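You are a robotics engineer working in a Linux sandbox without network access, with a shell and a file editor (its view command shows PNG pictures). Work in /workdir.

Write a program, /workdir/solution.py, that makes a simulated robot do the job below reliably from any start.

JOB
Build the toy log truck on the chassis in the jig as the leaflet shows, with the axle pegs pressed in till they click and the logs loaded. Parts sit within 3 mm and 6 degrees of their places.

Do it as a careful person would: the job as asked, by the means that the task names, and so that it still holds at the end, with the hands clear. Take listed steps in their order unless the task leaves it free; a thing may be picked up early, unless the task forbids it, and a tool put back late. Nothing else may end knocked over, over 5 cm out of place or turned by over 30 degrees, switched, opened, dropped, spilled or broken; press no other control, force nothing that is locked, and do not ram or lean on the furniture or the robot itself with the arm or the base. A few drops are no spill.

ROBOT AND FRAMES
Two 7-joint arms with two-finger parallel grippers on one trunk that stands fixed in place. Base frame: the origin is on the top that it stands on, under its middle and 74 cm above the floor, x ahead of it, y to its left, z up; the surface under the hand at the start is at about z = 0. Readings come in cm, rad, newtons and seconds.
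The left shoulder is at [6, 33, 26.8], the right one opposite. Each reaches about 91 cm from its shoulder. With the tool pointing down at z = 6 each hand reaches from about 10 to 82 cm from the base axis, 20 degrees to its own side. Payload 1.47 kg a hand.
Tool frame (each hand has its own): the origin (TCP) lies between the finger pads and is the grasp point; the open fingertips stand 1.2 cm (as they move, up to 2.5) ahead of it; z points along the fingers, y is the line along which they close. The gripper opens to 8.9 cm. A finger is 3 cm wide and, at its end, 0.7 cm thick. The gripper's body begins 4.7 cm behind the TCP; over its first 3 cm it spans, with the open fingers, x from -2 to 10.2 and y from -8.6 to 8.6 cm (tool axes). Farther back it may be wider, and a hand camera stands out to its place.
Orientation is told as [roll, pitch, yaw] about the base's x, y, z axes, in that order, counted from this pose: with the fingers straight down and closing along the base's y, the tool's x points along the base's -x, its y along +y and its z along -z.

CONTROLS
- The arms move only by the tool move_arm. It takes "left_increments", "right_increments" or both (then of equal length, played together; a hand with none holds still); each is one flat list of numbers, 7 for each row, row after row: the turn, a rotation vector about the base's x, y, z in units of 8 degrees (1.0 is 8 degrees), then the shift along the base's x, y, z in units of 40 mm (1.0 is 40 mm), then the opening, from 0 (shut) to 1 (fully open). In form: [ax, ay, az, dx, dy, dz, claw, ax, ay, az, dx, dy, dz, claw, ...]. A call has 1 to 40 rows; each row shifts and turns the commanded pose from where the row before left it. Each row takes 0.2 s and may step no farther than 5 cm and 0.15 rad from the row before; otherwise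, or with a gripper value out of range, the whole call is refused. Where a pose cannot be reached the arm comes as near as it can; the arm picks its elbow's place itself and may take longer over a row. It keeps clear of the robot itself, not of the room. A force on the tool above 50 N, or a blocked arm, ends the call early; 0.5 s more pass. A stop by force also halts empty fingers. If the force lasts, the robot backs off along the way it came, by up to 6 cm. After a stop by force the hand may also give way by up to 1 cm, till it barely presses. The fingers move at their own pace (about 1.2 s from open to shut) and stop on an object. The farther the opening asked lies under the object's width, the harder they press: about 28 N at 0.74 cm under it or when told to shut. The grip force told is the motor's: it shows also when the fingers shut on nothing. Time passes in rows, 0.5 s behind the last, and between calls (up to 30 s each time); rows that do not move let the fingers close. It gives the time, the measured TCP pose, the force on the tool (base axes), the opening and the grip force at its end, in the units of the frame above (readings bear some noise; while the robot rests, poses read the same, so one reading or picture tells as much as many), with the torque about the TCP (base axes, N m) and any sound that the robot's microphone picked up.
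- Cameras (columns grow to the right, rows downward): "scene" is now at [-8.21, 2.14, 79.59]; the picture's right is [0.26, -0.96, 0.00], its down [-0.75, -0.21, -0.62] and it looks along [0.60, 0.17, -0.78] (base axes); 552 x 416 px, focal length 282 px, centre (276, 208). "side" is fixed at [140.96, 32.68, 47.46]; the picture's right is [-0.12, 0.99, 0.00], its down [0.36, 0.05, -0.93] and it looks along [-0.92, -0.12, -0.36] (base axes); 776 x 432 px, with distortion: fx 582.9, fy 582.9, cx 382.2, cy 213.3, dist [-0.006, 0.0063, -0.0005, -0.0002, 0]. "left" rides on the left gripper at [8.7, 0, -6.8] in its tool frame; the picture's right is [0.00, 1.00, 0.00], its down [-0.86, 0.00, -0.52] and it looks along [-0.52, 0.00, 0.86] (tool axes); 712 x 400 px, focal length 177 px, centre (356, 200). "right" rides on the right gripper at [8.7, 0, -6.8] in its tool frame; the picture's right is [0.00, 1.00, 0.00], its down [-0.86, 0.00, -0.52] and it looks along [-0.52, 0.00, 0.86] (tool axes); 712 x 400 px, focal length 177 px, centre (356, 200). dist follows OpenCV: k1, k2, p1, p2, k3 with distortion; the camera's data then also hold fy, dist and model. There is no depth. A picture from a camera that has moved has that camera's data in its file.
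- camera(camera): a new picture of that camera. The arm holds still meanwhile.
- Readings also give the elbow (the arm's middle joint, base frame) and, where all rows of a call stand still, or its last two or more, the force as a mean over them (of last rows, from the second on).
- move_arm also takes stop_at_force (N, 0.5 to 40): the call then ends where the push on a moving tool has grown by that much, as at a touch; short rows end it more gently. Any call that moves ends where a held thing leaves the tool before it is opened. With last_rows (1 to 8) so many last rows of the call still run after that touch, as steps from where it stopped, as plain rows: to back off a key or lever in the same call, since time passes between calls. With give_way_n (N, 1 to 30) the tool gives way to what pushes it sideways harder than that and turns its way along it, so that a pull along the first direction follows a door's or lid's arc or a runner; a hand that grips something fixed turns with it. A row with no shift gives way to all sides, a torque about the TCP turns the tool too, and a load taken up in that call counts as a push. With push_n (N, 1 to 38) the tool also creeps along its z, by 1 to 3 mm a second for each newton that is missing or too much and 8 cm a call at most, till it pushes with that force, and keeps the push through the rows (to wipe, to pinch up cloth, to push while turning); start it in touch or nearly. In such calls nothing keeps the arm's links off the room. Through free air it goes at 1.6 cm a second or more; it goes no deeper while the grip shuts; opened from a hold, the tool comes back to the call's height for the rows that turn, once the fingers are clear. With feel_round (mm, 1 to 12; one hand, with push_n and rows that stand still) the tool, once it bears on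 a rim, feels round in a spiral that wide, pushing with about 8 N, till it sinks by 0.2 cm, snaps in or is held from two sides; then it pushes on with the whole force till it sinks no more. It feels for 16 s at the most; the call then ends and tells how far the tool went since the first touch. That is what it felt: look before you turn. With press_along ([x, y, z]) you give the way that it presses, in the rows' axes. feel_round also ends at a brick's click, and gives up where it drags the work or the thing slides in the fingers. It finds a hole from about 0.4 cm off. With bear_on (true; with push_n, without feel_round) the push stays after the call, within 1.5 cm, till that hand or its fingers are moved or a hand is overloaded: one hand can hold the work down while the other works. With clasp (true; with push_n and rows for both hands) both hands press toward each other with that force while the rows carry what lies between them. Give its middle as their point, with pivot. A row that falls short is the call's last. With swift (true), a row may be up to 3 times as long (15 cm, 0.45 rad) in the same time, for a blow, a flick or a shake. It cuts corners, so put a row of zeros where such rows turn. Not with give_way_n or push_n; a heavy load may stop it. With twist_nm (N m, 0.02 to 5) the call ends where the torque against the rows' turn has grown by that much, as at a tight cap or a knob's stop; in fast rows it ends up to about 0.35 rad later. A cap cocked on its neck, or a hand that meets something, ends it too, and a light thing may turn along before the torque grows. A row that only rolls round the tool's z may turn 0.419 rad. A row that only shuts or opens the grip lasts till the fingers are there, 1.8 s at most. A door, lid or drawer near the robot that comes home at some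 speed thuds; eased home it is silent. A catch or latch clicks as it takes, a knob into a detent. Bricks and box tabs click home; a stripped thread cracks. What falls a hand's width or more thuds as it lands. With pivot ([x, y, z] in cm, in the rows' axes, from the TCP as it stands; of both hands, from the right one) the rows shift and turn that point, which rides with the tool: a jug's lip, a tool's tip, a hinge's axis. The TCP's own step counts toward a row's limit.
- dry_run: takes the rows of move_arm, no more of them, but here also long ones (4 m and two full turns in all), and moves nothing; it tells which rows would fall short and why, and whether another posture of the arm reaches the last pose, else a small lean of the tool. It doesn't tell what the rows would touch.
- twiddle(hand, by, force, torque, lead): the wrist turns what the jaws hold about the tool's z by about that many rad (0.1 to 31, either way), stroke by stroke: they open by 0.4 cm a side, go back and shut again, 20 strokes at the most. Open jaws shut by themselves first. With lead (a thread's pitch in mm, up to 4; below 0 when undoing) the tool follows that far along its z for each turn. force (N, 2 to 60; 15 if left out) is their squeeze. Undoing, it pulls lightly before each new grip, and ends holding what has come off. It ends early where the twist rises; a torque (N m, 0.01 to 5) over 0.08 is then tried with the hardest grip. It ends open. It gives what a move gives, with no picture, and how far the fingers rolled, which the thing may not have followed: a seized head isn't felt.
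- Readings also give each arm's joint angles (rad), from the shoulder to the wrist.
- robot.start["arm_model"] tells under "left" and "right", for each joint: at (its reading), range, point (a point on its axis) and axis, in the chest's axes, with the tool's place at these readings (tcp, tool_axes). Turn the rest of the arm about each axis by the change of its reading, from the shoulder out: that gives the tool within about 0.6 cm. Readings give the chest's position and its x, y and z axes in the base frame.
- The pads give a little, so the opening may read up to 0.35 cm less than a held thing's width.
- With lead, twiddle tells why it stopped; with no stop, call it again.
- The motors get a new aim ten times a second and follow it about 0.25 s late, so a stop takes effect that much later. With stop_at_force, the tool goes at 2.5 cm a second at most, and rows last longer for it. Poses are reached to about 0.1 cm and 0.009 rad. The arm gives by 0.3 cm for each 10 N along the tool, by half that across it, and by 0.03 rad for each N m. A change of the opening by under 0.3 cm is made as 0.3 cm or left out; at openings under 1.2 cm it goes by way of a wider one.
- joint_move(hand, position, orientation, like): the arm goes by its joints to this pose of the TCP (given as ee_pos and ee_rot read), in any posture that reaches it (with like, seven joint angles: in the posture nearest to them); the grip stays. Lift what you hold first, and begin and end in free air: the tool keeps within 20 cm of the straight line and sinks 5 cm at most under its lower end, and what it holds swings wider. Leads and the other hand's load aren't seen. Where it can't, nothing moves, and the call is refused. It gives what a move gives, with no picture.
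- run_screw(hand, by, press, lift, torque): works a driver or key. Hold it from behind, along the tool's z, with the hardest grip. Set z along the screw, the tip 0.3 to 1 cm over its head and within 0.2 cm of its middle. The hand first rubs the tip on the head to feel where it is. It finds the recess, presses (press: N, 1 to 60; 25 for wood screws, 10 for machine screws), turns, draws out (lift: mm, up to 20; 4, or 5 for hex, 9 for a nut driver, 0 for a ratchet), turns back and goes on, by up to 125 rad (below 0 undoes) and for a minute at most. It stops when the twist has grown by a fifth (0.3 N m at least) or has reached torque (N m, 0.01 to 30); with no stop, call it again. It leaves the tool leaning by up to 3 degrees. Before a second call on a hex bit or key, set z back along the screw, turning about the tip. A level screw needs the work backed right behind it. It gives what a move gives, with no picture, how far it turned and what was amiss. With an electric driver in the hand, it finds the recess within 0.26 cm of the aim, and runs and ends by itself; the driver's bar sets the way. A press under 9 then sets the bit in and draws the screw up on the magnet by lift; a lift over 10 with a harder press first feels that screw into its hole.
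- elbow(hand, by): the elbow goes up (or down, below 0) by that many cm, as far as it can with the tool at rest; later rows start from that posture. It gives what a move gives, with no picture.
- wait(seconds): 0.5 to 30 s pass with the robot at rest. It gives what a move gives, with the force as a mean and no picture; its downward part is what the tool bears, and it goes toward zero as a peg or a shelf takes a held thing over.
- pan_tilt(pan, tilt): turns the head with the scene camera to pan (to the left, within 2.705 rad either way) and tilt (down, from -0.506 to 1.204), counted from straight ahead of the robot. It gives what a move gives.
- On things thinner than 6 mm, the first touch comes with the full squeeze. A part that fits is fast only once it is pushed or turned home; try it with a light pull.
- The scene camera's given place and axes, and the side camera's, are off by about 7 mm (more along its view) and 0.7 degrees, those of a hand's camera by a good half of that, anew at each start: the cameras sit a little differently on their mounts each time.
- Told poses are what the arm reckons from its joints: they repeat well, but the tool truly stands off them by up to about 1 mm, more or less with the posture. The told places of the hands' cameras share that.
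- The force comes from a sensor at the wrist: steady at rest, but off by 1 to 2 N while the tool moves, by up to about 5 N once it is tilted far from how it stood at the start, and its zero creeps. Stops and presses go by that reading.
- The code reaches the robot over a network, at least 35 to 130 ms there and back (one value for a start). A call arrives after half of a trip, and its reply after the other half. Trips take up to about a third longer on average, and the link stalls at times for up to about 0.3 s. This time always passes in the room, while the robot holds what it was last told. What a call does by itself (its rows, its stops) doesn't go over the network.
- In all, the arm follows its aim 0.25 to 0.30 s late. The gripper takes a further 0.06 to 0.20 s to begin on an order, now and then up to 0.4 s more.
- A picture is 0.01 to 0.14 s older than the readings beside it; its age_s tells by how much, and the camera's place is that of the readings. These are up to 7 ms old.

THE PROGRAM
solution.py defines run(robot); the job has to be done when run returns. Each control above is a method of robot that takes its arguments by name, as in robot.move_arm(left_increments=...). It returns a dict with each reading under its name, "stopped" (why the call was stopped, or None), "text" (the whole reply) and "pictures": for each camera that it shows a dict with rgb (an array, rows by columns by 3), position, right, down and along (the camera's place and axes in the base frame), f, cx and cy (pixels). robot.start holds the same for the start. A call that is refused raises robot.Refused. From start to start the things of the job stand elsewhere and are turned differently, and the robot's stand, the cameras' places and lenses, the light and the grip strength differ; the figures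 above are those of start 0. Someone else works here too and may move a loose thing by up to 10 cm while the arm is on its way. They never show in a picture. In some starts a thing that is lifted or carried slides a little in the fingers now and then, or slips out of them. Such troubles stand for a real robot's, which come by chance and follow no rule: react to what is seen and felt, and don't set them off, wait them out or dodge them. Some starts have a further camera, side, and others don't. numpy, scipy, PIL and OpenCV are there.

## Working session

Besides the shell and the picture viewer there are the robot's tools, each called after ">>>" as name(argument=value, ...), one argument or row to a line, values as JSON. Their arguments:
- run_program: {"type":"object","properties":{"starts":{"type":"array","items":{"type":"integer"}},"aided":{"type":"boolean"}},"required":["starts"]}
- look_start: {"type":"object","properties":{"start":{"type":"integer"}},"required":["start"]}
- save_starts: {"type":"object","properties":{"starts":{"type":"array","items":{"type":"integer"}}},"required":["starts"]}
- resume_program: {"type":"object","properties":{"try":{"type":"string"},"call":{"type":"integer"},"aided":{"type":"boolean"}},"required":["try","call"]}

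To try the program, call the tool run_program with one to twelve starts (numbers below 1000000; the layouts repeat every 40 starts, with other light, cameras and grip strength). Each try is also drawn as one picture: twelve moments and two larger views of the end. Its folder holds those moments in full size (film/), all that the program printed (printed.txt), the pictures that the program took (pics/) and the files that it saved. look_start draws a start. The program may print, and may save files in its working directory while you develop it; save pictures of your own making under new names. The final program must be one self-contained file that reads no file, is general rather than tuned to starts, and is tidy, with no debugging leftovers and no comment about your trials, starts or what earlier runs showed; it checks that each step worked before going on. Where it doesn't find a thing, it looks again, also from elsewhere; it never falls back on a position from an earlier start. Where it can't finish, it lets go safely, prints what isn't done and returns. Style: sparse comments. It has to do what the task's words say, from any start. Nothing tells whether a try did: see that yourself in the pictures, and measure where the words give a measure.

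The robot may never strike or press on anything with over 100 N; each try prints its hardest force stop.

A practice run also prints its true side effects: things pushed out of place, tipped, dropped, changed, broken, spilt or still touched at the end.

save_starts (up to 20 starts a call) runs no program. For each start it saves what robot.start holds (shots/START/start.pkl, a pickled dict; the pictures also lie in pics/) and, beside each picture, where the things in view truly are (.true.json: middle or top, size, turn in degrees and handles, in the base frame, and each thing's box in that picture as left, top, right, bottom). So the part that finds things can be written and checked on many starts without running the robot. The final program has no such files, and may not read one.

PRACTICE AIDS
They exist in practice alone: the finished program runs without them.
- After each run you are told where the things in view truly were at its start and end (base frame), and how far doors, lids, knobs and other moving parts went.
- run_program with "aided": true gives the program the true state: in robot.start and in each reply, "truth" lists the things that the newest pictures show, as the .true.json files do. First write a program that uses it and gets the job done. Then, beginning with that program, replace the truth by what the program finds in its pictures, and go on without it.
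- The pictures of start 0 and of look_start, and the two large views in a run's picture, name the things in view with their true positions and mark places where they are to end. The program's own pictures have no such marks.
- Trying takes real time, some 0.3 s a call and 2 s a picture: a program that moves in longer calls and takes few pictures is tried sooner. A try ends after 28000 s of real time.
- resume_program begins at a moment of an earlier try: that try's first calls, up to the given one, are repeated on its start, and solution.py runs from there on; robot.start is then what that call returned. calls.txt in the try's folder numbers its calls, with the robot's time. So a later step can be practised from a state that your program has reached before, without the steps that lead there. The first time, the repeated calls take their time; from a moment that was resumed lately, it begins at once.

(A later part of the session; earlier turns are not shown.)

```bash
cd /workdir && cat dev/h_job.py
```

```text
# ---------------------------------------------------------------- handling parts

# How far before its release a part can first touch something, and the push (N) that seats it.
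LEAD = {'wheel': 0.5, 'peg': 2.1, 'cab': 1.4, 'stake': 1.15, 'log': 2.4}
PUSH = {'wheel': 3, 'peg': 7, 'cab': 7, 'stake': 7, 'log': 2}
# A peg is let go with its tip in the chassis, and then pressed home from behind.
PEG_STANDS_OUT = 1.3
SPOTS_AT_HAND = [(0, -11.5), (0, 11.5), (-15, -10), (-15, 10), (-8, -11.5), (-8, 11.5), (8, 11.2), (-15, 20),
                 (11.3, 10.5), (-16, -18)]
SPOTS_ASIDE = [(-15.5, 0), (-14.5, -29.5), (9, -29.5), (-16, -11.5), (-16, 11.5)]
Plan = collections.namedtuple('Plan', 'cost approach grip width pinch room end options')


def standing_out(T, goal):
    """How far a peg that is in line with its hole stands out of it."""
    x, y, out = apply(inv(goal), T[:3, 3])
    return out if np.hypot(x, y) < 0.9 and angle(T[:3, 2], goal[:3, 2]) < 25 and -0.5 < out < 3.6 else np.inf


def release_poses(kind, goal):
    if kind == 'log':
        return [(shifted(goal, h * Z), 3 * h) for h in (0.1, 0.4, 0.7, 1.0, 1.3, 1.6)]
    return [(shifted(goal, PEG_STANDS_OUT * goal[:3, 2]) if kind == 'peg' else goal, 0)]


def aims(kind):
    """Shifts of the aim to try one after another."""
    if kind in ('wheel', 'log'):
        return [0.03 * n * Y for n in (1, -1, 3, 1, -3, 5, 0, 2, -5)]
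    axis, first = (Y, -Z) if kind == 'peg' else (Z, -Y)
    rings = (0, [0]), (0.13, (0, 180, 60, 240, 120, 300)), (0.26, range(0, 1080, 108))
    return [radius * about(axis, turn) @ first for radius, turns in rings for turn in turns]


def resting_poses(kind, spot):
    """Poses in which a part can be left on a spot of the board, with their costs."""
    if kind == 'cab':
        faces = (np.eye(3), 0), (about(Y, -90), 8), (about(X, 90), 8), (about(X, -90), 8)
        turns = [(about(Z, yaw) @ face, cost + (yaw % 180 != 0)) for face, cost in faces for yaw in range(0, 360, 45)]
    else:
        yaws = {'stake': range(0, 360, 30), 'peg': range(0, 360, 45)}.get(kind, range(0, 180, 45))
        turns = [(about(Z, yaw) @ about(Y, 90), 0) for yaw in yaws] + [(np.eye(3), 0)] * (kind == 'wheel')
    options = []
    for turn, cost in turns:
        points = part_points(kind) @ turn.T
        low, high = points.min(0), points.max(0)
        options.append((pose([*spot - (low + high)[:2] / 2, BOARD - low[2]], turn), cost))
    return options


def lies(kind, T):
    """Whether a round part is down on the board, so that it can't fall over."""
    return kind != 'cab' and T[2, 3] < BOARD + 1.2


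class Hand(Cell):
    """Takes parts and puts them in."""

    def __init__(self, robot):
        super().__init__(robot)
        self.doubt, self.dice = 0.0, np.random.default_rng(0)

    def station(self, part, options, room, lying=None):
        held, widths, _, _ = grips(part.kind)
        return Station(self.arm, part.kind, options, held, widths, self.obstacles(part), room, lying)

    def plan(self, part, options, room=ROOM_TO_TAKE):
        """The best way to move a part to one of some poses. With room to turn, the shutting fingers turn it first."""
        held, widths, pinches, costs = grips(part.kind)
        pivot = pose(apply(part.pose, PINCHES[part.kind][0][0]))
        starts = [(pivot @ pose(turn=about(Z, turn)) @ inv(pivot) @ part.pose, abs(turn) / 10 + 4 * (room == LEAST_ROOM))
                  for turn in ((-30, -15, 15, 30) if room == ROOM_TO_TURN else (0,))]
        taking, leaving = self.station(part, starts, room, part.pose), self.station(part, options, ROOM_TO_LEAVE)
        found = cheapest([taking, leaving], costs + self.doubt * self.dice.random(len(costs)))
        if found:
            cost, g, (first, last) = found
            approach = inv(part.pose) @ taking.poses[first] @ held[g]
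            return Plan(cost, approach, held[g], widths[g], pinches[g], room, leaving.poses[last], options)

    def replan(self, options):
        """The best of some poses for the held part, as it now sits in the fingers."""
        station = Station(self.arm, self.load.kind, options, inv(self.held)[None], np.array([self.arm.width]),
                          self.obstacles(), ROOM_TO_LEAVE)
        found = cheapest([station], np.zeros(1))
        if not found:
            raise Setback(f'the {self.load.kind} sits badly in the fingers')
        return station.poses[found[2][0]]

    def plan_to_leave(self, part, stops):
        """As `plan`, for a move that need not be exact."""
        lifted = [(shifted(T, 0.6 * Z), cost + 2.4) for T, cost in stops if lies(part.kind, T)]
        rooms = ROOM_TO_TAKE, ROOM_TO_TURN if part.kind == 'cab' else LEAST_ROOM
        plans = [self.plan(part, stops + lifted, room) for room in rooms if stops]
        return min(filter(None, plans), key=lambda plan: plan.cost, default=None)

    def rests(self, part, spots):
        """The resting poses on some spots in which a part is clear of everything."""
        room = Room([s for s in self.obstacles(part) if PAINTS[s[3]] != 'board'])
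        gaps = [(T, cost, room.gaps(apply(T, part_points(part.kind)), 2.5, False).min())
                for spot in spots for T, cost in resting_poses(part.kind, spot)]
        return [(T, cost + 2.5 - gap) for T, cost, gap in gaps if gap > 0.7]

    def detour(self, part, options):
        """The best move to a stop, on the board or in a holder, from which the part gets on more easily."""
        kind, costs = part.kind, grips(part.kind)[3]
        holders = [(T, 0) for T in HOLDERS.get(kind, []) if kind in ('wheel', 'stake') and not self.taken(kind, T)]
        places = holders + self.rests(part, SPOTS_AT_HAND)
        stands = [(T, 5) for T, _ in places if kind != 'cab' and not lies(kind, T)]
        direct, onward = (self.station(part, ends, ROOM_TO_LEAVE) for ends in (options, options + stands))
        stops, least = [], np.inf
        for T, cost in places:
            stations = [self.station(part, [(T, 0)], ROOM_TO_TAKE), onward if lies(kind, T) else direct]
            found = cheapest(stations, costs, 400, least + 4 if lies(kind, T) else np.inf)
            if found:
                stops.append((T, cost + 2 * found[0] + 3))
                least = min(least, found[0]) if lies(kind, T) else least
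        return self.plan_to_leave(part, stops)

    def take(self, part, plan):
        arm, kind, start = self.arm, part.kind, part.pose
        arm.opening = min(plan.width + plan.room, FULL_WIDTH)
        tool = start @ plan.approach
        self.travel(shifted(tool, 4.5 * way_out(tool)))
        view = self.look()
        seen, support = self.see(part, start, [view], belief(0.15, 3))
        self.note('pick', part, seen, start, support, view)
        if support < 0.42 or not near(kind, seen, start, 0.4, 7):
            part.lose()
            raise Setback(f'the {kind} is not where it was')
        if part.astray or kind == 'log':
            start = self.see(part, start, [view], belief(0.06, 1) if part.astray else belief((0.01, 0.01, 0.2), 0.2, start))[0]
        tool = start @ plan.approach
        if not self.go([shifted(tool, 2 * way_out(tool)), tool], touch=10) and norm((arm.pose - tool)[:3, 3]) > 0.25:
            raise Setback(f'the fingers met something at the {kind}')
        arm.settle(tool, 0.1, 1)
        if norm((arm.pose - tool)[:3, 3]) > 0.5:
            raise Setback(f'the hand does not get to the {kind}')
        arm.grip(plan.width - 0.9)
        self.width, self.askew = plan.width, 2.8 * (plan.room == ROOM_TO_TURN)
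        if not self.holding():
            part.lose()
            raise Setback(f'the fingers did not get hold of the {kind}')
        # The pads centre the part between them and leave it as it lay in their plane.
        self.held = nudged(np.eye(4), offset(inv(arm.pose) @ tool, np.eye(4)) * (1, 0, 1, 0, 1, 0)) @ inv(plan.grip)
        self.load, self.pinch, part.step = part, plan.pinch, None
        if self.askew:
            view, turn = self.look(), offset(arm.pose @ self.held, start)
            fits = [self.see(part, nudged(start, share * turn), [view], belief((0.6, 0.6, 0.15), (3, 3, 6)), (8, 5, 3, 1.5))
                    for share in (0, 0.33, 0.67, 1)]
            self.held = inv(view.tool) @ max(fits, key=lambda fit: fit[1])[0]
            for T, support in fits: self.note('askew', part, T, start, support, view)

    def way_off(self, part):
        """The shift that frees a part from where it was taken."""
        for kind, goal in STEPS:
            if kind == part.kind == 'peg' and np.isfinite(standing_out(part.pose, goal)):
                return (4.2 - standing_out(part.pose, goal)) * goal[:3, 2]
        return (LEAD[part.kind] + 1.0) * Z

    def check_load(self):
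        """Looks how the part sits in the fingers, and tells whether it has slid there."""
        view, part = self.look(), self.load
        T, up = view.tool @ self.held, way_out(view.tool)
        pinch = pose(apply(T, self.pinch), np.column_stack([np.cross(view.tool[:3, 1], up), view.tool[:3, 1], up]))
        shape, scenes = placed(SHAPES[part.kind], inv(pinch) @ T), [(view, JIG + self.scenery(view, part))]
        best, support = fit(shape, pinch, scenes, belief((0.04, 0.05, 0.1), (0.5, 2, 0.5), pinch), (4, 2, 1.5), 1.5, True)
        self.note('held', part, best @ inv(pinch) @ T, T, support, view)
        loose, most = belief((0.08, 0.03, 0.5), (0.5, 12, 0.5), pinch), max(support + 0.12, 0.55)
        for drop, pitch in itertools.product((0, 0.5, 1), (0, -10, 10, -22, 22)) if support < 0.75 else [(0, 0)]:
            seen, support = fit(shape, pinch, scenes, loose, (6, 3, 1.5), 1.5, True, pinch @ pose(-drop * Z, about(Y, pitch)))
            support -= 0.03 * drop + 0.002 * abs(pitch)
            if support > most:
                best, most = seen, support
        best = best @ inv(pinch) @ T
        self.held = inv(view.tool) @ best
        slid = not near(part.kind, best, T, 0.25, 3.5)
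        if slid:
            self.note('SLID', part, best, T, most, view)
        return slid

    def creep(self, tool, back, unloaded, limit):
        """Pushes on in short steps till the pose, a click or the force limit, and tells what is left.

        On a level way the hand keeps in line; going down it follows what guides it sideways.
        """
        arm, eased = self.arm, 0
        for _ in range(30):
            error, force = offset(tool, arm.pose)[:3], arm.force - unloaded
            left, push = -error @ back, force @ back
            guided = back[2] > 0.5 and norm(force[:2]) > 2.5 and eased < 6
            self.note('creep', self.load, arm.pose, tool, push, None)
            if left < 0.05 or push > limit and not guided or arm.clicked:
                break
            aside = 0.03 * (force - push * back) * guided if back[2] > 0.5 else 0.7 * (error + left * back)
            step = 0 if push > limit else 0.15 if push > limit - 5 else 0.25
            eased += push > limit
            self.go([shifted(arm.target, np.clip(aside, -0.15, 0.15) - step * back)])
        return left

    def put(self, part, end, options):
        """Carries the held part over and seats it, trying round the aim where it does not go in."""
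        arm, kind, lead = self.arm, part.kind, LEAD[part.kind]
        back = end[:3, 2] if kind == 'peg' else Z
        apart = {'wheel': 0.8, 'log': -0.1}.get(kind, 0) * np.sign(round(end[1, 3], 1)) * Y
        self.travel(shifted(end, (lead + 1.3) * back + apart) @ inv(self.held), self.way_off(part))
        clear, tries = lead + 0.25, aims(kind)
        for _ in aims(kind):
            if self.check_load():
                if clear < lead:
                    self.go([shifted(arm.target, 2.5 * back)], 0.4)
                end, clear, tries = self.replan(options), lead + 0.25, aims(kind)
                self.travel(shifted(end, (lead + 1.3) * back + apart) @ inv(self.held))
                self.check_load()
            tool = shifted(end, tries.pop(0) + apart * (kind == 'log')) @ inv(self.held)
            before = shifted(tool, clear * back)
            self.go([before])
            arm.settle(before, 0.2 if kind == 'log' else np.where(np.abs(back) > 0.5, 0.2, 0.06))
            unloaded, beyond = arm.force, 0.15 * (kind not in ('peg', 'log'))
            self.go([shifted(arm.target, -(clear + beyond) * back)], 0.25, touch=min(PUSH[kind] + 2, 5))
            left = self.creep(shifted(tool, -2 * beyond * back), back, unloaded, PUSH[kind]) - 2 * beyond
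            self.note('insert', part, arm.pose @ self.held, end, left, None)
            if left < (0.9 if kind == 'log' else 0.27):
                return self.let_go(arm.pose @ self.held)
            clear = min(left + 0.45, lead + 0.25) if kind == 'peg' else lead + 0.25
            self.go([shifted(tool, (clear if clear < lead else lead + 0.8) * back)], 0.5)
        self.go([shifted(tool, (lead + 1.3) * back)], 0.4)
        raise Setback(f'the {kind} does not go in')

    def let_go(self, T):
        arm = self.arm
        self.go([shifted(arm.target, np.clip((arm.pose - arm.target)[:3, 3], -0.5, 0.5) * (norm(arm.force) > 2.5))])
        arm.grip(max(self.width, arm.width) + ROOM_TO_LEAVE)
        self.load.pose, self.load = T, None
        self.go([shifted(arm.target, s * way_out(arm.target)) for s in (1, 5)])

    def press(self, part, goal):
        """Pushes a started peg home with the side of the shut fingers."""
        arm, out = self.arm, goal[:3, 2]
        tool = pose(goal[:3, 3] + 2.6 * out + (finger_reach(0) - 1.3) * Z, hand_axes(-90))
        arm.grip(0)
        above = shifted(tool, 2.6 * out + 4 * Z)
        if norm((above - arm.target)[:3, 3]) > 8:
            self.travel(above)
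        self.go(arm.between(arm.target, above) + [shifted(tool, 2.6 * out)], touch=10)
        unloaded = arm.force
        self.go([shifted(tool, (PEG_STANDS_OUT + 0.1) * out)], 0.3, touch=5)
        left = self.creep(shifted(tool, (PEG_STANDS_OUT + 0.1) * out), out, unloaded, 8)
        for _ in range(4 if left < 0.3 else 0):
            left = self.creep(shifted(tool, -0.6 * out), out, unloaded, 15)
            part.locked = arm.clicked
            if part.locked or left < 0.5:
                break
            self.go([shifted(arm.target, -0.15 * out)])
        if part.locked:
            self.go([shifted(arm.target, -0.15 * out)])
        self.note('pressed', part, arm.pose, tool, part.locked, None)
        self.go([shifted(arm.pose, 0.6 * out)], 0.5)
        self.go([shifted(arm.target, 0.5 * out + 5 * Z)])
        arm.grip(4.0)
        if part.locked:
            part.pose = goal
        else:
            part.lose()
            raise Setback('the peg did not click')

    def seat(self, part, plan, goal):
        """Puts a part in at a goal, presses it home if it is a peg, and looks whether it sits there."""
        if plan:
            self.take(part, plan)
            self.put(part, plan.end, plan.options)
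        if part.kind == 'peg':
            self.press(part, goal)
        part.pose = goal
        if not self.is_there(part, [self.look()]):
            part.lose()
            raise Setback(f'the {part.kind} does not sit in its place')

    def park(self, part, plan):
        if not plan:
            self.shove(part)
            raise Setback(f'the {part.kind} could not be taken where it lay')
        for T in HOLDERS.get(part.kind, []):
            if near(part.kind, plan.end, T, 0.1, 1):
                return self.seat(part, plan._replace(options=[(T, 0)]), T)
        self.take(part, plan)
        end = self.replan(plan.options) if self.askew else plan.end
        self.set_down(end @ inv(self.held), self.way_off(part))
        views = self.look_at(part.middle) or [self.look()]
        part.pose, support = self.see(part, part.pose, views, belief(0.4, 5), (8, 4, 2, 1.5))
        self.note('aside', part, part.pose, end, support, None)
        if support < 0.62:
            part.lose()
            raise Setback(f'the {part.kind} did not stay where it was put')

    def pushes(self, part):
        """Clear level shifts after which a part can be gripped, as (heading, length), the best first."""
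        points, others = apply(part.pose, part_points(part.kind)), Room(self.obstacles(part))
        least, found = np.minimum(others.gaps(points), 0) - 0.12, []
        for heading in heading_of(part.pose[:3, 2]) + np.arange(0, 360, 22.5):
            for length in range(1, 10):
                shift = length * about(Z, heading) @ X
                if (others.gaps(points + shift) < least).any() or part.middle[0] + shift[0] > BENCH_EDGE - 5:
                    break
                grip = length % 3 == 0 and cheapest([self.station(part, [(shifted(part.pose, shift), 0)], ROOM_TO_TAKE)],
                                                    grips(part.kind)[3], 100)
                if grip:
                    found.append((grip[0] + 0.3 * length + self.doubt * self.dice.random(), heading, length))
        return [push[1:] for push in sorted(found)]

    def stroke(self, part, heading, length):
        """The first and last pose of the shut fingers for a push, if there is room for it."""
        way, hand = about(Z, heading) @ X, hand_points(0)
        others, own = Room(self.obstacles(part)), Room(placed(SHAPES[part.kind], part.pose))
        floor, strokes = apply(part.pose, part_points(part.kind))[:, 2].min(), []
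        for turn, lean, roll, side in itertools.product(range(0, 360, 90), (0, 20, -20, 40, -40), (0, 20, -20, 35, -35),
                                                        0.7 * np.arange(-3, 4)):
            tool = pose(turn=hand_axes(heading + turn, lean) @ about(X, roll))
            tips = apply(tool, hand[0][0])
            low = tips[tips[:, 2] < tips[:, 2].min() + 1]
            place = np.r_[(part.middle - low.mean(0) + side * np.cross(Z, way))[:2], floor + 0.25 - low[:, 2].min()]
            if awkwardness(self.arm, shifted(tool, place)) < 20 and own.gaps(tips + place, 1, False).min() < -0.3:
                while own.gaps(tips + place, 1, False).min() < 0.35:
                    place -= 0.2 * way
                ends = np.array([shifted(tool, place + s * way) for s in (0, length + 0.5)])
                strokes.append((awkwardness(self.arm, ends).sum() + 2 * side ** 2 + 2 * (turn % 180 == 0), ends))
        for cost, ends in sorted(strokes, key=lambda stroke: stroke[0]):
            path = [shifted(ends[0], s * way) for s in np.linspace(0, length + 0.5, length + 2)]
            if cost < 40 and others.spare(hand, path + [shifted(T, h * Z) for T in ends for h in (2, 4)], 0) >= 0:
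                return ends

    def shove(self, part):
        """Pushes a hemmed-in part out into the open."""
        arm = self.arm
        for heading, length in self.pushes(part) if part.astray else []:
            ends = self.stroke(part, heading, length)
            if ends is not None:
                self.note('shove', part, ends[1], ends[0], heading, None)
                arm.opening = 0
                self.travel(shifted(ends[0], 4 * Z))
                arm.grip(0)
                if self.go([ends[0]], touch=6):
                    self.go([ends[1]], touch=6)
                part.pose = shifted(part.pose, (arm.pose - ends[0])[:3, 3] * (1, 1, 0))
                self.go([shifted(arm.pose, -0.4 * about(Z, heading) @ X + h * Z) for h in (0, 5)])
                part.lose()
                return

    def put_aside(self, other, part, options):
        """Moves a part to where it leaves room for another one's move."""
        lying = other.pose
        plans = [self.plan_to_leave(other, self.rests(other, [spot])) for spot in SPOTS_ASIDE
                 if norm(other.middle[:2] - spot) > 2]
        best, least = None, np.inf
        for plan in sorted(filter(None, plans), key=lambda plan: plan.cost):
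            if plan.cost < least:
                other.pose = plan.end
                after = self.plan(part, options)
                other.pose, cost = lying, plan.cost + (after.cost if after else 99)
                if cost < least:
                    best, least = plan, cost
        self.park(other, best)

    def set_down(self, tool, rise=None):
        self.travel(shifted(tool, 1.5 * Z), rise)
        self.go([shifted(tool, -0.3 * Z)], 0.3, touch=4)
        self.let_go(self.arm.pose @ self.held)

    def unload(self):
        """Lays down whatever is in the hand, as it is held, on a free spot of the board."""
        part, tool = self.load, self.arm.target
        points = apply(tool @ self.held, part_points(part.kind))
        lowest = min(points[:, 2].min(), apply(tool, hand_points(self.width)[0][0])[:, 2].min())
        room = Room(self.part_solids())
        spot = max(SPOTS_AT_HAND[:2], key=lambda spot: room.gaps(np.array([[*spot, 3.0]]), 5.0, False)[0])
        self.set_down(shifted(tool, [*spot - points.mean(0)[:2], BOARD - lowest]))
        part.lose()


# ---------------------------------------------------------------- the job

ATTEMPTS = 6
# Costs of a plan: one that is taken at once, and one above which things are rather moved first.
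EASY, AWKWARD = 6, 14


class Job(Hand):
    def __init__(self, robot):
        super().__init__(robot)
        self.stand, self.pans = Stand(robot), itertools.cycle((0.2, 0.6, -0.2))
        self.pictures = [robot.start['pictures'][name] for name in ('scene', 'left', 'right')]

    def missing(self):
        done = {part.step for part in self.parts}
        return [step for step in range(len(STEPS)) if step not in done]

    def in_the_way(self, part, goal, within):
        kind = part.kind
        shapes = [placed(SHAPES[kind], T) for T in (part.pose, goal, shifted(goal, 5 * goal[:3, 2] * (kind == 'peg')))]
        room = Room(sum(shapes, []))
        return [other for other in self.parts if other is not part and other.astray
                and room.gaps(apply(other.pose, part_points(other.kind)), within, False).min() < within]

    def prepare(self, part, goal, options):
        """A plan to put a part in, after moving its neighbours or itself where that makes it easier."""
        plan = self.plan(part, options)
        for other in self.in_the_way(part, goal, 7.0):
            if not plan or plan.cost > AWKWARD:
                self.put_aside(other, part, options)
                plan = self.plan(part, options)
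        for _ in range(3):
            detour = (not plan or plan.cost > AWKWARD) and self.detour(part, options)
            if not detour or plan and 2 * plan.cost < detour.cost:
                break
            self.park(part, detour)
            plan = self.plan(part, options)
        if not plan:
            self.shove(part)
            raise Setback(f'the {part.kind} could not be put in from where it lay')
        return plan

    def choose(self, kind, goal, options):
        """The nearest part of a kind that is easy to put in, else the nearest one."""
        spare = sorted((p for p in self.parts if p.kind == kind and p.step is None and p.pose is not None),
                       key=lambda p: norm((p.pose - goal)[:3, 3]))
        if not spare:
            raise Setback(f'no {kind} is to be found')
        for part in spare if len(spare) > 1 and norm((spare[0].pose - goal)[:3, 3]) > 3.6 else []:
            plan = self.plan(part, options)
            if plan and plan.cost < (EASY if kind == 'log' else AWKWARD):
                return part
        return min(spare, key=lambda p: kind == 'wheel' and abs(p.pose[2, 2]) > 0.7 and p.pose[2, 3] < DECK)

    def do(self, step):
        kind, goal = STEPS[step]
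        options = release_poses(kind, goal)
        part = self.choose(kind, goal, options)
        for other in self.in_the_way(part, goal, 3.0):
            self.put_aside(other, part, options)
        started = kind == 'peg' and standing_out(part.pose, goal) < PEG_STANDS_OUT + 0.35
        self.seat(part, None if started else self.prepare(part, goal, options), goal)
        part.step = step

    def clear_hand(self):
        arm = self.arm
        if self.load and self.holding():
            self.unload()
        if self.load:
            self.load.lose()
        self.load = None
        if arm.squeeze > 5:
            arm.grip(arm.width + ROOM_TO_LEAVE)
        if arm.pose[2, 3] < 15:
            arm.move([shifted(arm.target, 3 * way_out(arm.target))], 1.0)
            arm.move([arm.raised(arm.target, 16)])
        arm.opening = FULL_WIDTH

    def take_stock(self, views):
        """Checks that every part is where it is thought to be, and finds those that are not."""
        for part in self.parts:
            if part.pose is not None and not self.is_there(part, views):
                part.lose()
        for part in self.parts:
            if part.pose is None and part.searches < 3 and self.find(part, views) and part.kind != 'peg':
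                for step in self.missing():
                    if STEPS[step][0] == part.kind and near(part.kind, part.pose, STEPS[step][1], PLAY[part.kind], 6):
                        part.pose, part.step = STEPS[step][1], step

    def fresh_pictures(self):
        """Pictures of the bench with the arm out of the way, and the head turned elsewhere each time."""
        self.arm.park()
        self.robot.pan_tilt(pan=next(self.pans), tilt=0.9)
        return [self.robot.camera(camera=name)['pictures'][name] for name in ('scene', 'left')]

    def find_board(self):
        """The jig's rough pose, once the other arm and the leaflet's stand are out of the way."""
        if not self.stand.aloft:
            self.stand.arm.park()
            pictures, self.pictures = self.pictures or self.fresh_pictures(), None
            jig = rough_jig(pictures)
            if not self.stand.covers_board(pictures[0], jig):
                return jig
            self.arm.park()
            self.stand.lift()
        return rough_jig(self.fresh_pictures())

    def build(self):
        """Works through the steps, and takes stock after each setback and at the end."""
        setbacks, sure = {}, False
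        while not sure or self.missing():
            step = (self.missing() + [len(STEPS)])[0]
            try:
                if not sure:
                    self.clear_hand()
                    self.take_stock(self.overview() if self.surveyed else self.survey(self.find_board()))
                    sure = True
                else:
                    self.doubt = 0.7 * setbacks.get(step, 0)
                    self.do(step)
                    sure = bool(self.missing())
            except (Setback, self.robot.Refused) as trouble:
                print(f'Setback: {trouble}')
                self.note('SETBACK ' + str(trouble), None, None, None, 0, None)
                sure, setbacks[step] = False, setbacks.get(step, 0) + 1
                if setbacks[step] >= ATTEMPTS:
                    return

    def finish(self):
        for _ in range(2):
            try:
                self.clear_hand()
                self.arm.move([self.arm.raised(self.arm.target, 25)])
                if self.stand.aloft:
                    self.arm.park()
                    self.stand.put_back(placed(JIG + self.part_solids(), self.jig))
                break
            except (Setback, self.robot.Refused) as trouble:
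                print(f'Setback: {trouble}')
        missing = [STEPS[step][0] for step in self.missing()]
        print('Not in place: ' + ', '.join(f'{missing.count(kind)} x {kind}' for kind in SHAPES if kind in missing)
              if missing else 'The truck is built.')
```

```bash
cd /workdir && cat dev/a_geom.py dev/b_model.py dev/c_vision.py
```

```text
import collections
import contextlib
import functools
import itertools

import cv2
import numpy as np
from scipy.ndimage import gaussian_filter
from scipy.optimize import least_squares
from scipy.spatial.transform import Rotation

X, Y, Z = np.eye(3)
inv = np.linalg.inv
norm = np.linalg.norm


class Setback(Exception):
    """A step went wrong in a way that a new attempt may mend."""


# ---------------------------------------------------------------- poses (4 x 4, cm)

def unit(v):
    v = np.asarray(v, float)
    return v / np.maximum(norm(v, axis=-1, keepdims=True), 1e-12)


def dot(a, b):
    return (a * b).sum(-1)


def square_to(axis, v):
    """The direction of what is left of v across an axis."""
    return unit(v - axis * dot(axis, v)[..., None])


def rot(vector):
    return Rotation.from_rotvec(vector).as_matrix()


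def rotvec(matrix):
    return Rotation.from_matrix(matrix[:3, :3]).as_rotvec()


def pose(place=(0, 0, 0), turn=np.eye(3)):
    T = np.eye(4)
    T[:3, :3], T[:3, 3] = turn, place
    return T


def about(axis, degrees):
    return rot(np.radians(degrees) * np.asarray(axis, float))


def apply(T, points):
    return np.asarray(points, float) @ T[:3, :3].T + T[:3, 3]


def shifted(T, by):
    return pose(T[:3, 3] + by, T[:3, :3])


def nudged(T, step):
    return pose(T[:3, 3] + step[:3], rot(step[3:6]) @ T[:3, :3])


def offset(T, origin):
    return np.r_[T[:3, 3] - origin[:3, 3], rotvec(T[:3, :3] @ origin[:3, :3].T)]


def turn_onto(a, b):
    axis = np.cross(a, b)
    return rot(unit(axis) * np.arctan2(norm(axis), np.dot(a, b)))


def angle(a, b):
    return np.degrees(np.arccos(np.clip(dot(unit(a), unit(b)), -1, 1)))


def heading_of(way):
    return np.degrees(np.arctan2(way[1], way[0]))


def hand_axes(heading, lean=0.0):
    """Tool axes with the camera toward `heading` and the fingers leaning that way by `lean`."""
    return about(Z, heading) @ about(Y, -lean) @ np.diag([1.0, -1.0, -1.0])


# ---------------------------------------------------------------- shapes of the kit

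PAINT = {'table': (165, 168, 178), 'floor': (118, 102, 78), 'board': (78, 102, 130), 'jig': (112, 140, 168),
         'chassis': (205, 138, 100), 'hole': (28, 18, 14), 'wheel': (92, 66, 54),
         'peg': (222, 210, 188), 'stake': (182, 76, 56), 'log': (186, 160, 128),
         'cab': (208, 190, 160), 'paper': (245, 245, 242), 'finger': (30, 30, 32), 'hand': (190, 190, 195)}
PAINTS = list(PAINT)


def box(paint, xs, ys, zs):
    low, high = np.sort([xs, ys, zs], axis=1).T
    return [(False, pose((low + high) / 2), (high - low) / 2, PAINTS.index(paint))]


def turned(paint, outline, at=np.eye(4)):
    """A turned part along z; the outline is a list of (height, radius)."""
    return [(True, at @ pose(Z * (z0 + z1) / 2), np.array([r0, r1, (z1 - z0) / 2]), PAINTS.index(paint))
            for (z0, r0), (z1, r1) in zip(outline, outline[1:]) if z1 > z0]


def spot(paint, radius, place, facing):
    return turned(paint, [(-0.01, radius), (0.01, radius)], along(place, facing))


def along(place, axis):
    axis = unit(axis)
    return pose(place, turn_onto(Z, axis) if axis[2] > -0.999 else about(X, 180))


def placed(shape, T):
    return [(round_, T @ own, size, paint) for round_, own, size, paint in shape]


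def cradle(x, y):
    shape = []
    for s in SIDES:
        shape += box('jig', (x + s * 1.4, x + s * 2.15), (y - 0.7, y + 0.7), (BOARD, 1.82))
        shape += box('jig', (x - 1.2, x + 1.2), (y + s * 0.75, y + s * 1.2), (BOARD, 1.87))
    return shape


def chassis():
    shape = box('chassis', (-10.5, 10.5), (-3.8, 3.8), (3.0, DECK))
    shape += box('chassis', (-10.0, 0.0), (-0.14, 0.14), (DECK, DECK + 0.68))
    for x in (4.2, 8.2):
        shape += turned('peg', [(DECK, 0.33), (6.38, 0.33), (6.55, 0.18)], pose((x, 0, 0)))
    for x, s in itertools.product((-9, -1), SIDES):
        shape += spot('hole', 0.395, (x, 3 * s, DECK), Z)
    return shape


def landmarks():
    shape = chassis() + box('board', (-19.5, 14.47), (-34.97, 34.97), (0, BOARD))
    return shape + box('jig', (-7.0, 1.5), (-32.48, -23.98), (BOARD, 2.7))


def fittings():
    shape = []
    for s in SIDES:
        shape += box('jig', (-3.2, 3.2), (3.82 * s, 4.36 * s), (BOARD, 3.55))
        shape += box('jig', (10.52 * s, 11.4 * s), (-2.0, 2.0), (BOARD, 3.55))
        for x in (6.5, 11.5):
            shape += box('jig', (x - 0.85, x + 0.85), (15.8 * s, 18.6 * s), (BOARD, 3.18))
        for x, y in ((AXLES[0], 4.6), (AXLES[1], 4.6), (-8, 18), (0, 18)):
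            shape += cradle(x, y * s)
    return shape


def cab_shape():
    shape = box('cab', (-3.9, 3.9), (-2.5, 2.5), (0, 2.6)) + box('cab', (-3.9, 0.3), (-2.5, 2.5), (2.6, 5.8))
    for s in SIDES:
        shape += spot('hole', 1.09, (-1.8, 2.5 * s, 4.0), Y) + spot('stake', 0.52, (3.9, 1.4 * s, 1.5), X)
    return shape


# The jig's frame: origin on the bench under the chassis's middle, x toward the cab's end.
BOARD, DECK, AXLE, BENCH_EDGE = 1.4, 5.2, 3.9, 21.4
SIDES, AXLES = (-1, 1), (-6.2, 6.6)
LANDMARKS, FITTINGS = landmarks(), fittings()
JIG = LANDMARKS + FITTINGS

# Round parts have their axis along z; a peg's and a stake's origin is at its shoulder.
SHAPES = {
    'wheel': turned('wheel', [(-0.7, 2.29), (-0.5, 2.49), (0.5, 2.49), (0.7, 2.29)])
    + spot('hole', 0.37, 0.7 * Z, Z) + spot('hole', 0.37, -0.7 * Z, Z),
    'peg': turned('peg', [(-3.4, 0.18), (-3.23, 0.335), (0, 0.335), (0, 0.73), (0.87, 0.73), (1.1, 0.5)]),
    'stake': turned('stake', [(-1.1, 0.18), (-0.93, 0.335), (0, 0.335), (0, 0.59), (4.03, 0.59), (4.3, 0.4)]),
    'log': turned('log', [(-5.7, 0.97), (-5.57, 1.09), (5.57, 1.09), (5.7, 0.97)]),
    'cab': cab_shape()}
BULK = {'wheel': 0.8, 'peg': 0.4, 'stake': 0.45, 'log': 0.8, 'cab': 1.5}
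PLAY = {'wheel': 0.3, 'peg': 0.3, 'stake': 0.3, 'log': 0.5, 'cab': 0.3}
HOLDERS = {
    'wheel': [along((x, 18 * s, AXLE), s * Y) for s in SIDES for x in (-8, 0)],
    'peg': [along((x, 19 * s, 3.21), s * Y) for s in SIDES for x in (6.5, 11.5)],
    'stake': [pose((x, y, 2.7)) for y in (-25.5, -31) for x in (0, -5.5)],
    'log': [along((x, y, 2.5), X) for x, y in ((-6.95, 25.4), (-6.95, 30.9), (7.52, 28.4))]}
STEPS = ([('wheel', along((AXLES[axle], 4.6 * s, AXLE), s * Y)) for axle, s in ((1, -1), (1, 1), (0, 1), (0, -1))]
         + [('peg', along((x, 5.35 * s, AXLE), s * Y)) for s in SIDES for x in AXLES]
         + [('cab', pose((6.2, 0, DECK)))]
         + [('stake', pose((x, 3 * s, DECK))) for s in SIDES[::-1] for x in (-1, -9)]
         + [('log', along((-5, y, z), X)) for y, z in ((-1.27, 6.3), (1.27, 6.3), (0, 8.1))])


def near(kind, a, b, distance, degrees):
    """Whether two poses of a part agree so closely, apart from turns that don't show."""
    tilt = np.degrees(norm(offset(a, b)[3:])) if kind == 'cab' else angle(a[:3, 2], b[:3, 2])
    if kind in ('wheel', 'log'):
        tilt = min(tilt, 180 - tilt)
    return norm((a - b)[:3, 3]) < distance and tilt < degrees


def in_holder(kind, T):
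    return any(near(kind, T, holder, 0.4, 5) for holder in HOLDERS.get(kind, []))


def finger_reach(width):
    """How far the fingertips stand ahead of the TCP at this opening."""
    return np.sqrt(5.5 ** 2 - (width / 2 - 0.9) ** 2) - 3.0


def gripper(width):
    tip = finger_reach(width)
    shape = box('hand', (-2.0, 2.0), (-4.5, 4.5), (-7.7, -4.7))
    for s in SIDES:
        for wide, inner, outer, back, front in ((1.5, 0, 0.7, 4.2, 0), (1.5, 0.7, 1.3, 4.2, 2.0),
                                                (1.7, 0.3, 2.0, 5.5, 3.7), (1.7, 1.0, 3.4, 7.0, 5.2),
                                                (1.7, 2.0, 4.2, 10.5, 6.6)):
            shape += box('finger', (-wide, wide), s * (width / 2 + np.array([inner, outer])),
                         (tip - back, tip - front))
    return shape


WRIST = (box('hand', (-3.8, 3.8), (-5.2, 5.2), (-15, -7.7)) + box('hand', (-4.5, 4.5), (-4.5, 4.5), (-29, -15))
         + box('hand', (6.0, 10.2), (-2.3, 2.3), (-10, -5.2)))


# ---------------------------------------------------------------- seeing

def tone(rgb):
    """Log colour in which light and shade count for less than hue."""
    r, g, b = np.moveaxis(np.log(np.maximum(rgb, 0) + 10.0), -1, 0)
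    return np.stack([(r + g + b) / 4, r - b, 1.5 * (g - (r + b) / 2)], -1)


class View:
    def __init__(self, picture):
        axes = np.column_stack([picture['right'], picture['down'], picture['along']])
        self.eye = pose(picture['position'], Rotation.from_matrix(axes).as_matrix())
        self.rgb = np.ascontiguousarray(picture['rgb'], np.float32)
        self.f = np.array([picture['f'], picture.get('fy', picture['f'])], float)
        self.centre = np.array([picture['cx'], picture['cy']], float) - 0.5
        self.size = np.array(self.rgb.shape[1::-1])

    def project(self, points):
        local = (points - self.eye[:3, 3]) @ self.eye[:3, :3]
        depth = local[..., 2]
        return local[..., :2] / np.maximum(depth, 0.1)[..., None] * self.f + self.centre, depth

    def rays(self, pixels):
        flat = (pixels - self.centre) / self.f
        return np.concatenate([flat, np.ones_like(flat[..., :1])], -1) @ self.eye[:3, :3].T

    def shows(self, pixels, depth, margin=2):
        return (depth > 1) & (pixels > margin).all(-1) & (pixels < self.size - 1 - margin).all(-1)

    def sample(self, pixels, image=None):
        pixels = pixels.astype(np.float32)
        return cv2.remap(self.rgb if image is None else image, pixels[..., 0], pixels[..., 1],
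                         cv2.INTER_LINEAR, borderMode=cv2.BORDER_REPLICATE)


def hit_box(o, d, size):
    d = np.where(np.abs(d) < 1e-9, 1e-9, d)
    near, far = -o / d - size / np.abs(d), -o / d + size / np.abs(d)
    t = near.max(1)
    return np.where((t < far.min(1)) & (t > 0), t, np.inf), -np.eye(3)[near.argmax(1)] * np.sign(d)


def hit_cone(o, d, size):
    r0, r1, half = size
    slope = (r1 - r0) / (2 * half)
    r = (r0 + r1) / 2 + slope * o[2]
    a = d[:, 0] ** 2 + d[:, 1] ** 2 - (slope * d[:, 2]) ** 2
    b = d[:, :2] @ o[:2] - r * slope * d[:, 2]
    root = b * b - a * (o[:2] @ o[:2] - r * r)
    t = (-b - np.sqrt(np.abs(root))) / np.where(np.abs(a) < 1e-12, 1e-12, a)
    p = o + t[:, None] * d
    t = np.where((root > 0) & (np.abs(p[:, 2]) <= half) & (t > 0), t, np.inf)
    normal = unit(np.column_stack([unit(p[:, :2]), np.full(len(p), -slope)]))
    if abs(o[2]) > half:
        end = np.sign(o[2])
        cap = (end * half - o[2]) / np.where(np.abs(d[:, 2]) < 1e-9, 1e-9, d[:, 2])
        on = (cap > 0) & (norm(o[:2] + cap[:, None] * d[:, :2], axis=1) <= (r1 if end > 0 else r0))
        t[on], normal[on] = cap[on], end * Z
    return t, normal


def cast(solids, origin, rays):
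    """Depth, paint and surface normal of the first thing that each ray meets."""
    depth = np.where(rays[:, 2] < -1e-3, -origin[2] / np.minimum(rays[:, 2], -1e-3), 1e4)
    paint, normal = (origin[0] + depth * rays[:, 0] > BENCH_EDGE).astype(int), np.tile(Z, (len(rays), 1))
    ways = unit(rays)
    for round_, T, size, own in solids:
        to = T[:3, 3] - origin
        near = np.flatnonzero(to @ to - (ways @ to) ** 2 < size @ size)
        if len(near):
            t, n = (hit_cone if round_ else hit_box)(-to @ T[:3, :3], rays[near] @ T[:3, :3], size)
            first = t < depth[near]
            near = near[first]
            depth[near], paint[near], normal[near] = t[first], own, n[first] @ T[:3, :3].T
    return depth, paint, normal


def looks(paint, normal):
    return np.array(list(PAINT.values()), float)[paint] * (0.68 + 0.32 * normal[:, 2:])


def outlines(solids, view, spacing):
    """Points and tangents along the edges and silhouettes of some solids."""
    points, tangents = [], []
    for round_, T, size, _ in solids:
        eye = (view.eye[:3, 3] - T[:3, 3]) @ T[:3, :3]
        step = spacing * max(norm(eye), 8.0) / view.f[0]
        lines, own, ways = [], [], []
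        if round_:
            r0, r1, half = size
            for r, z in ((r0, -half), (r1, half))[int(half < 0.02):]:
                a = np.linspace(0, 2 * np.pi, max(10, int(2 * np.pi * r / step)), endpoint=False)
                own.append(np.column_stack([r * np.cos(a), r * np.sin(a), np.full(len(a), z)]))
                ways.append(np.column_stack([-np.sin(a), np.cos(a), 0 * a]))
            ratio = ((r0 + r1) / 2 + (r1 - r0) / (2 * half) * eye[2]) / max(norm(eye[:2]), 1e-6)
            if abs(ratio) < 1 and half > 0.02:
                for a in np.arctan2(eye[1], eye[0]) + np.arccos(ratio) * np.array(SIDES):
                    out = np.array([np.cos(a), np.sin(a), 0])
                    lines.append((r0 * out - half * Z, r1 * out + half * Z))
        else:
            for k, a, b in itertools.product(range(3), SIDES, SIDES):
                corner = np.roll([1.0, a, b], k) * size
                if (eye * np.sign(corner) > size)[np.arange(3) != k].any():
                    lines.append((corner - 2 * size[k] * np.eye(3)[k], corner))
        for a, b in lines:
            n = max(1, int(norm(b - a) / step))
            own.append(a + np.outer((np.arange(n) + 0.5) / n, b - a))
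            ways.append(np.tile(unit(b - a), (n, 1)))
        if own:
            points.append(apply(T, np.vstack(own)))
            tangents.append(np.vstack(ways) @ T[:3, :3].T)
    return np.vstack(points), np.vstack(tangents)


class Edges:
    """The edges of `solids` that a view should show, and where its picture has them.

    Of a `shaded` thing only the outline counts.
    """

    def __init__(self, view, solids, others, reach, spacing=2.5, shaded=False):
        points, tangents = outlines(solids, view, spacing)
        pixels, depth = view.project(points)
        way = view.project(points + 0.01 * tangents)[0] - pixels
        keep = view.shows(pixels, depth) & (norm(way, axis=1) * depth > 0.002 * view.f[0])
        points, pixels, depth = points[keep], pixels[keep], depth[keep]
        across = unit(way[keep])[:, ::-1] * (1, -1)
        rays = view.rays(np.vstack([pixels + s * across for s in (-1.3, 1.3, -0.1, 0.1, -3.0, 3.0)]))
        far, paint, normal = (a.reshape(6, len(points), *a.shape[1:])
                              for a in cast(solids + others, view.eye[:3, 3], rays))
        near, wide, close = (tone(looks(paint[k + 1], normal[k + 1])) - tone(looks(paint[k], normal[k]))
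                             for k in (0, 4, 2))
        keep = (norm(near, axis=1) > 0.13) & (far[2:4].min(0) > depth - 0.15)
        keep &= ((unit(near) * unit(close)).sum(1) > 0.7) & (norm(close, axis=1) > 0.5 * norm(near, axis=1))
        keep &= (paint < PAINTS.index('finger')).all(0)
        contrasts = [near]
        if shaded:
            keep &= paint[0] != paint[1]
            light = np.where(far[:2] < far[1::-1], 0.25, 1.0)[..., None]
            contrasts.append(tone(light[1] * looks(paint[1], normal[1])) - tone(light[0] * looks(paint[0], normal[0])))
        self.view, self.points, self.pixels, self.across = view, points[keep], pixels[keep], across[keep]
        self.shift = self.weight = np.zeros(0)
        if keep.any():
            self.search(np.array(contrasts)[:, keep, None], reach)
            self.weight *= np.where((unit(near) * unit(wide)).sum(1)[keep] > 0.7, 1.0, 0.4)

    def search(self, contrasts, reach):
        steps = np.arange(-2 * reach - 6, 2 * reach + 7) / 2
        line = self.pixels[:, None] + steps[:, None] * self.across[:, None]
        side = self.across[:, None, ::-1] * (0.8, -0.8)
        colour = sum(self.view.sample(line + s * side) for s in (-1, 0, 1)) / 3
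        tones = tone(colour)
        rise = tones[:, 4:] - tones[:, :-4]
        match = (rise * unit(contrasts)).sum(-1)
        match *= np.clip(match / (norm(rise, axis=-1) + 1e-6), 0, 1)
        match = (match / np.maximum(norm(contrasts, axis=-1), norm(contrasts[0], axis=-1) / 2)).max(0)[:, 4:-4]
        score = np.tanh(match) * np.exp(-0.5 * (steps[6:-6] / (0.9 * reach + 0.5)) ** 2)
        rows, best = np.arange(len(score))[:, None], score.argmax(1)[:, None]
        self.weight = np.clip((match[rows, best][:, 0] - 0.15) / 0.35, 0, 1)
        at = best + 6
        for _ in range(2):
            part = colour[rows, at + np.arange(-4, 5)]
            slope = (np.diff(part, axis=1) * unit(part[:, -2] - part[:, 1])[:, None]).sum(-1)
            slope = np.maximum(slope - 0.3 * slope.max(1, keepdims=True), 0) + 1e-6
            middle = at[:, 0] + slope @ (np.arange(8) - 3.5) / slope.sum(1)
            at = np.clip(np.round(middle).astype(int), 4, len(steps) - 5)[:, None]
        self.shift = steps[0] + middle / 2

    def terms(self, motion, centre):
        """Residuals (px) after moving the points by `motion`, and their slopes by shift and turn."""
        points = apply(motion, self.points)
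        pixels, depth = self.view.project(points)
        residual = self.shift - ((pixels - self.pixels) * self.across).sum(1)
        pull = np.column_stack([self.across * self.view.f, -((pixels - self.view.centre) * self.across).sum(1)])
        pull = pull / np.maximum(depth, 0.1)[:, None] @ self.view.eye[:3, :3].T
        return residual, np.hstack([pull, np.cross(points - centre, pull)])


def belief(shift, turn, axes=np.eye(3)):
    """Information matrix for spreads of shift (cm) and turn (degrees) along some axes."""
    spread = np.r_[np.ones(3) * shift, np.radians(np.ones(3) * turn)]
    both = np.kron(np.eye(2), axes[:3, :3])
    return both @ np.diag(spread ** -2.0) @ both.T


def fit(shape, T, scenes, prior, reaches=(4, 2, 1.5), spacing=2.5, shaded=False, guess=None):
    """Pose of a shape in (view, other solids) pairs, and the share of its edges found there."""
    expected, T = T, T if guess is None else guess
    support = 0.0
    for reach in reaches:
        start = T
        found = [Edges(view, placed(shape, T), others, reach, spacing, shaded) for view, others in scenes]
        weight = np.concatenate([e.weight for e in found])
        if len(weight) < 6:
            return T, 0.0
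        for scale in np.geomspace(reach, max(0.4, reach / 4), 5):
            residual, slopes = map(np.concatenate, zip(*[e.terms(T @ inv(start), T[:3, 3]) for e in found]))
            w = weight / (1 + (residual / scale) ** 2) ** 2 * 1.5 / max(1.0, scale) ** 2
            T = nudged(T, np.linalg.solve(slopes.T * w @ slopes + prior,
                                          slopes.T @ (w * residual) - prior @ offset(T, expected)))
        support = np.mean(np.minimum(1, 2.5 * weight) * np.exp(-(residual / 1.2) ** 4))
    return T, support
```

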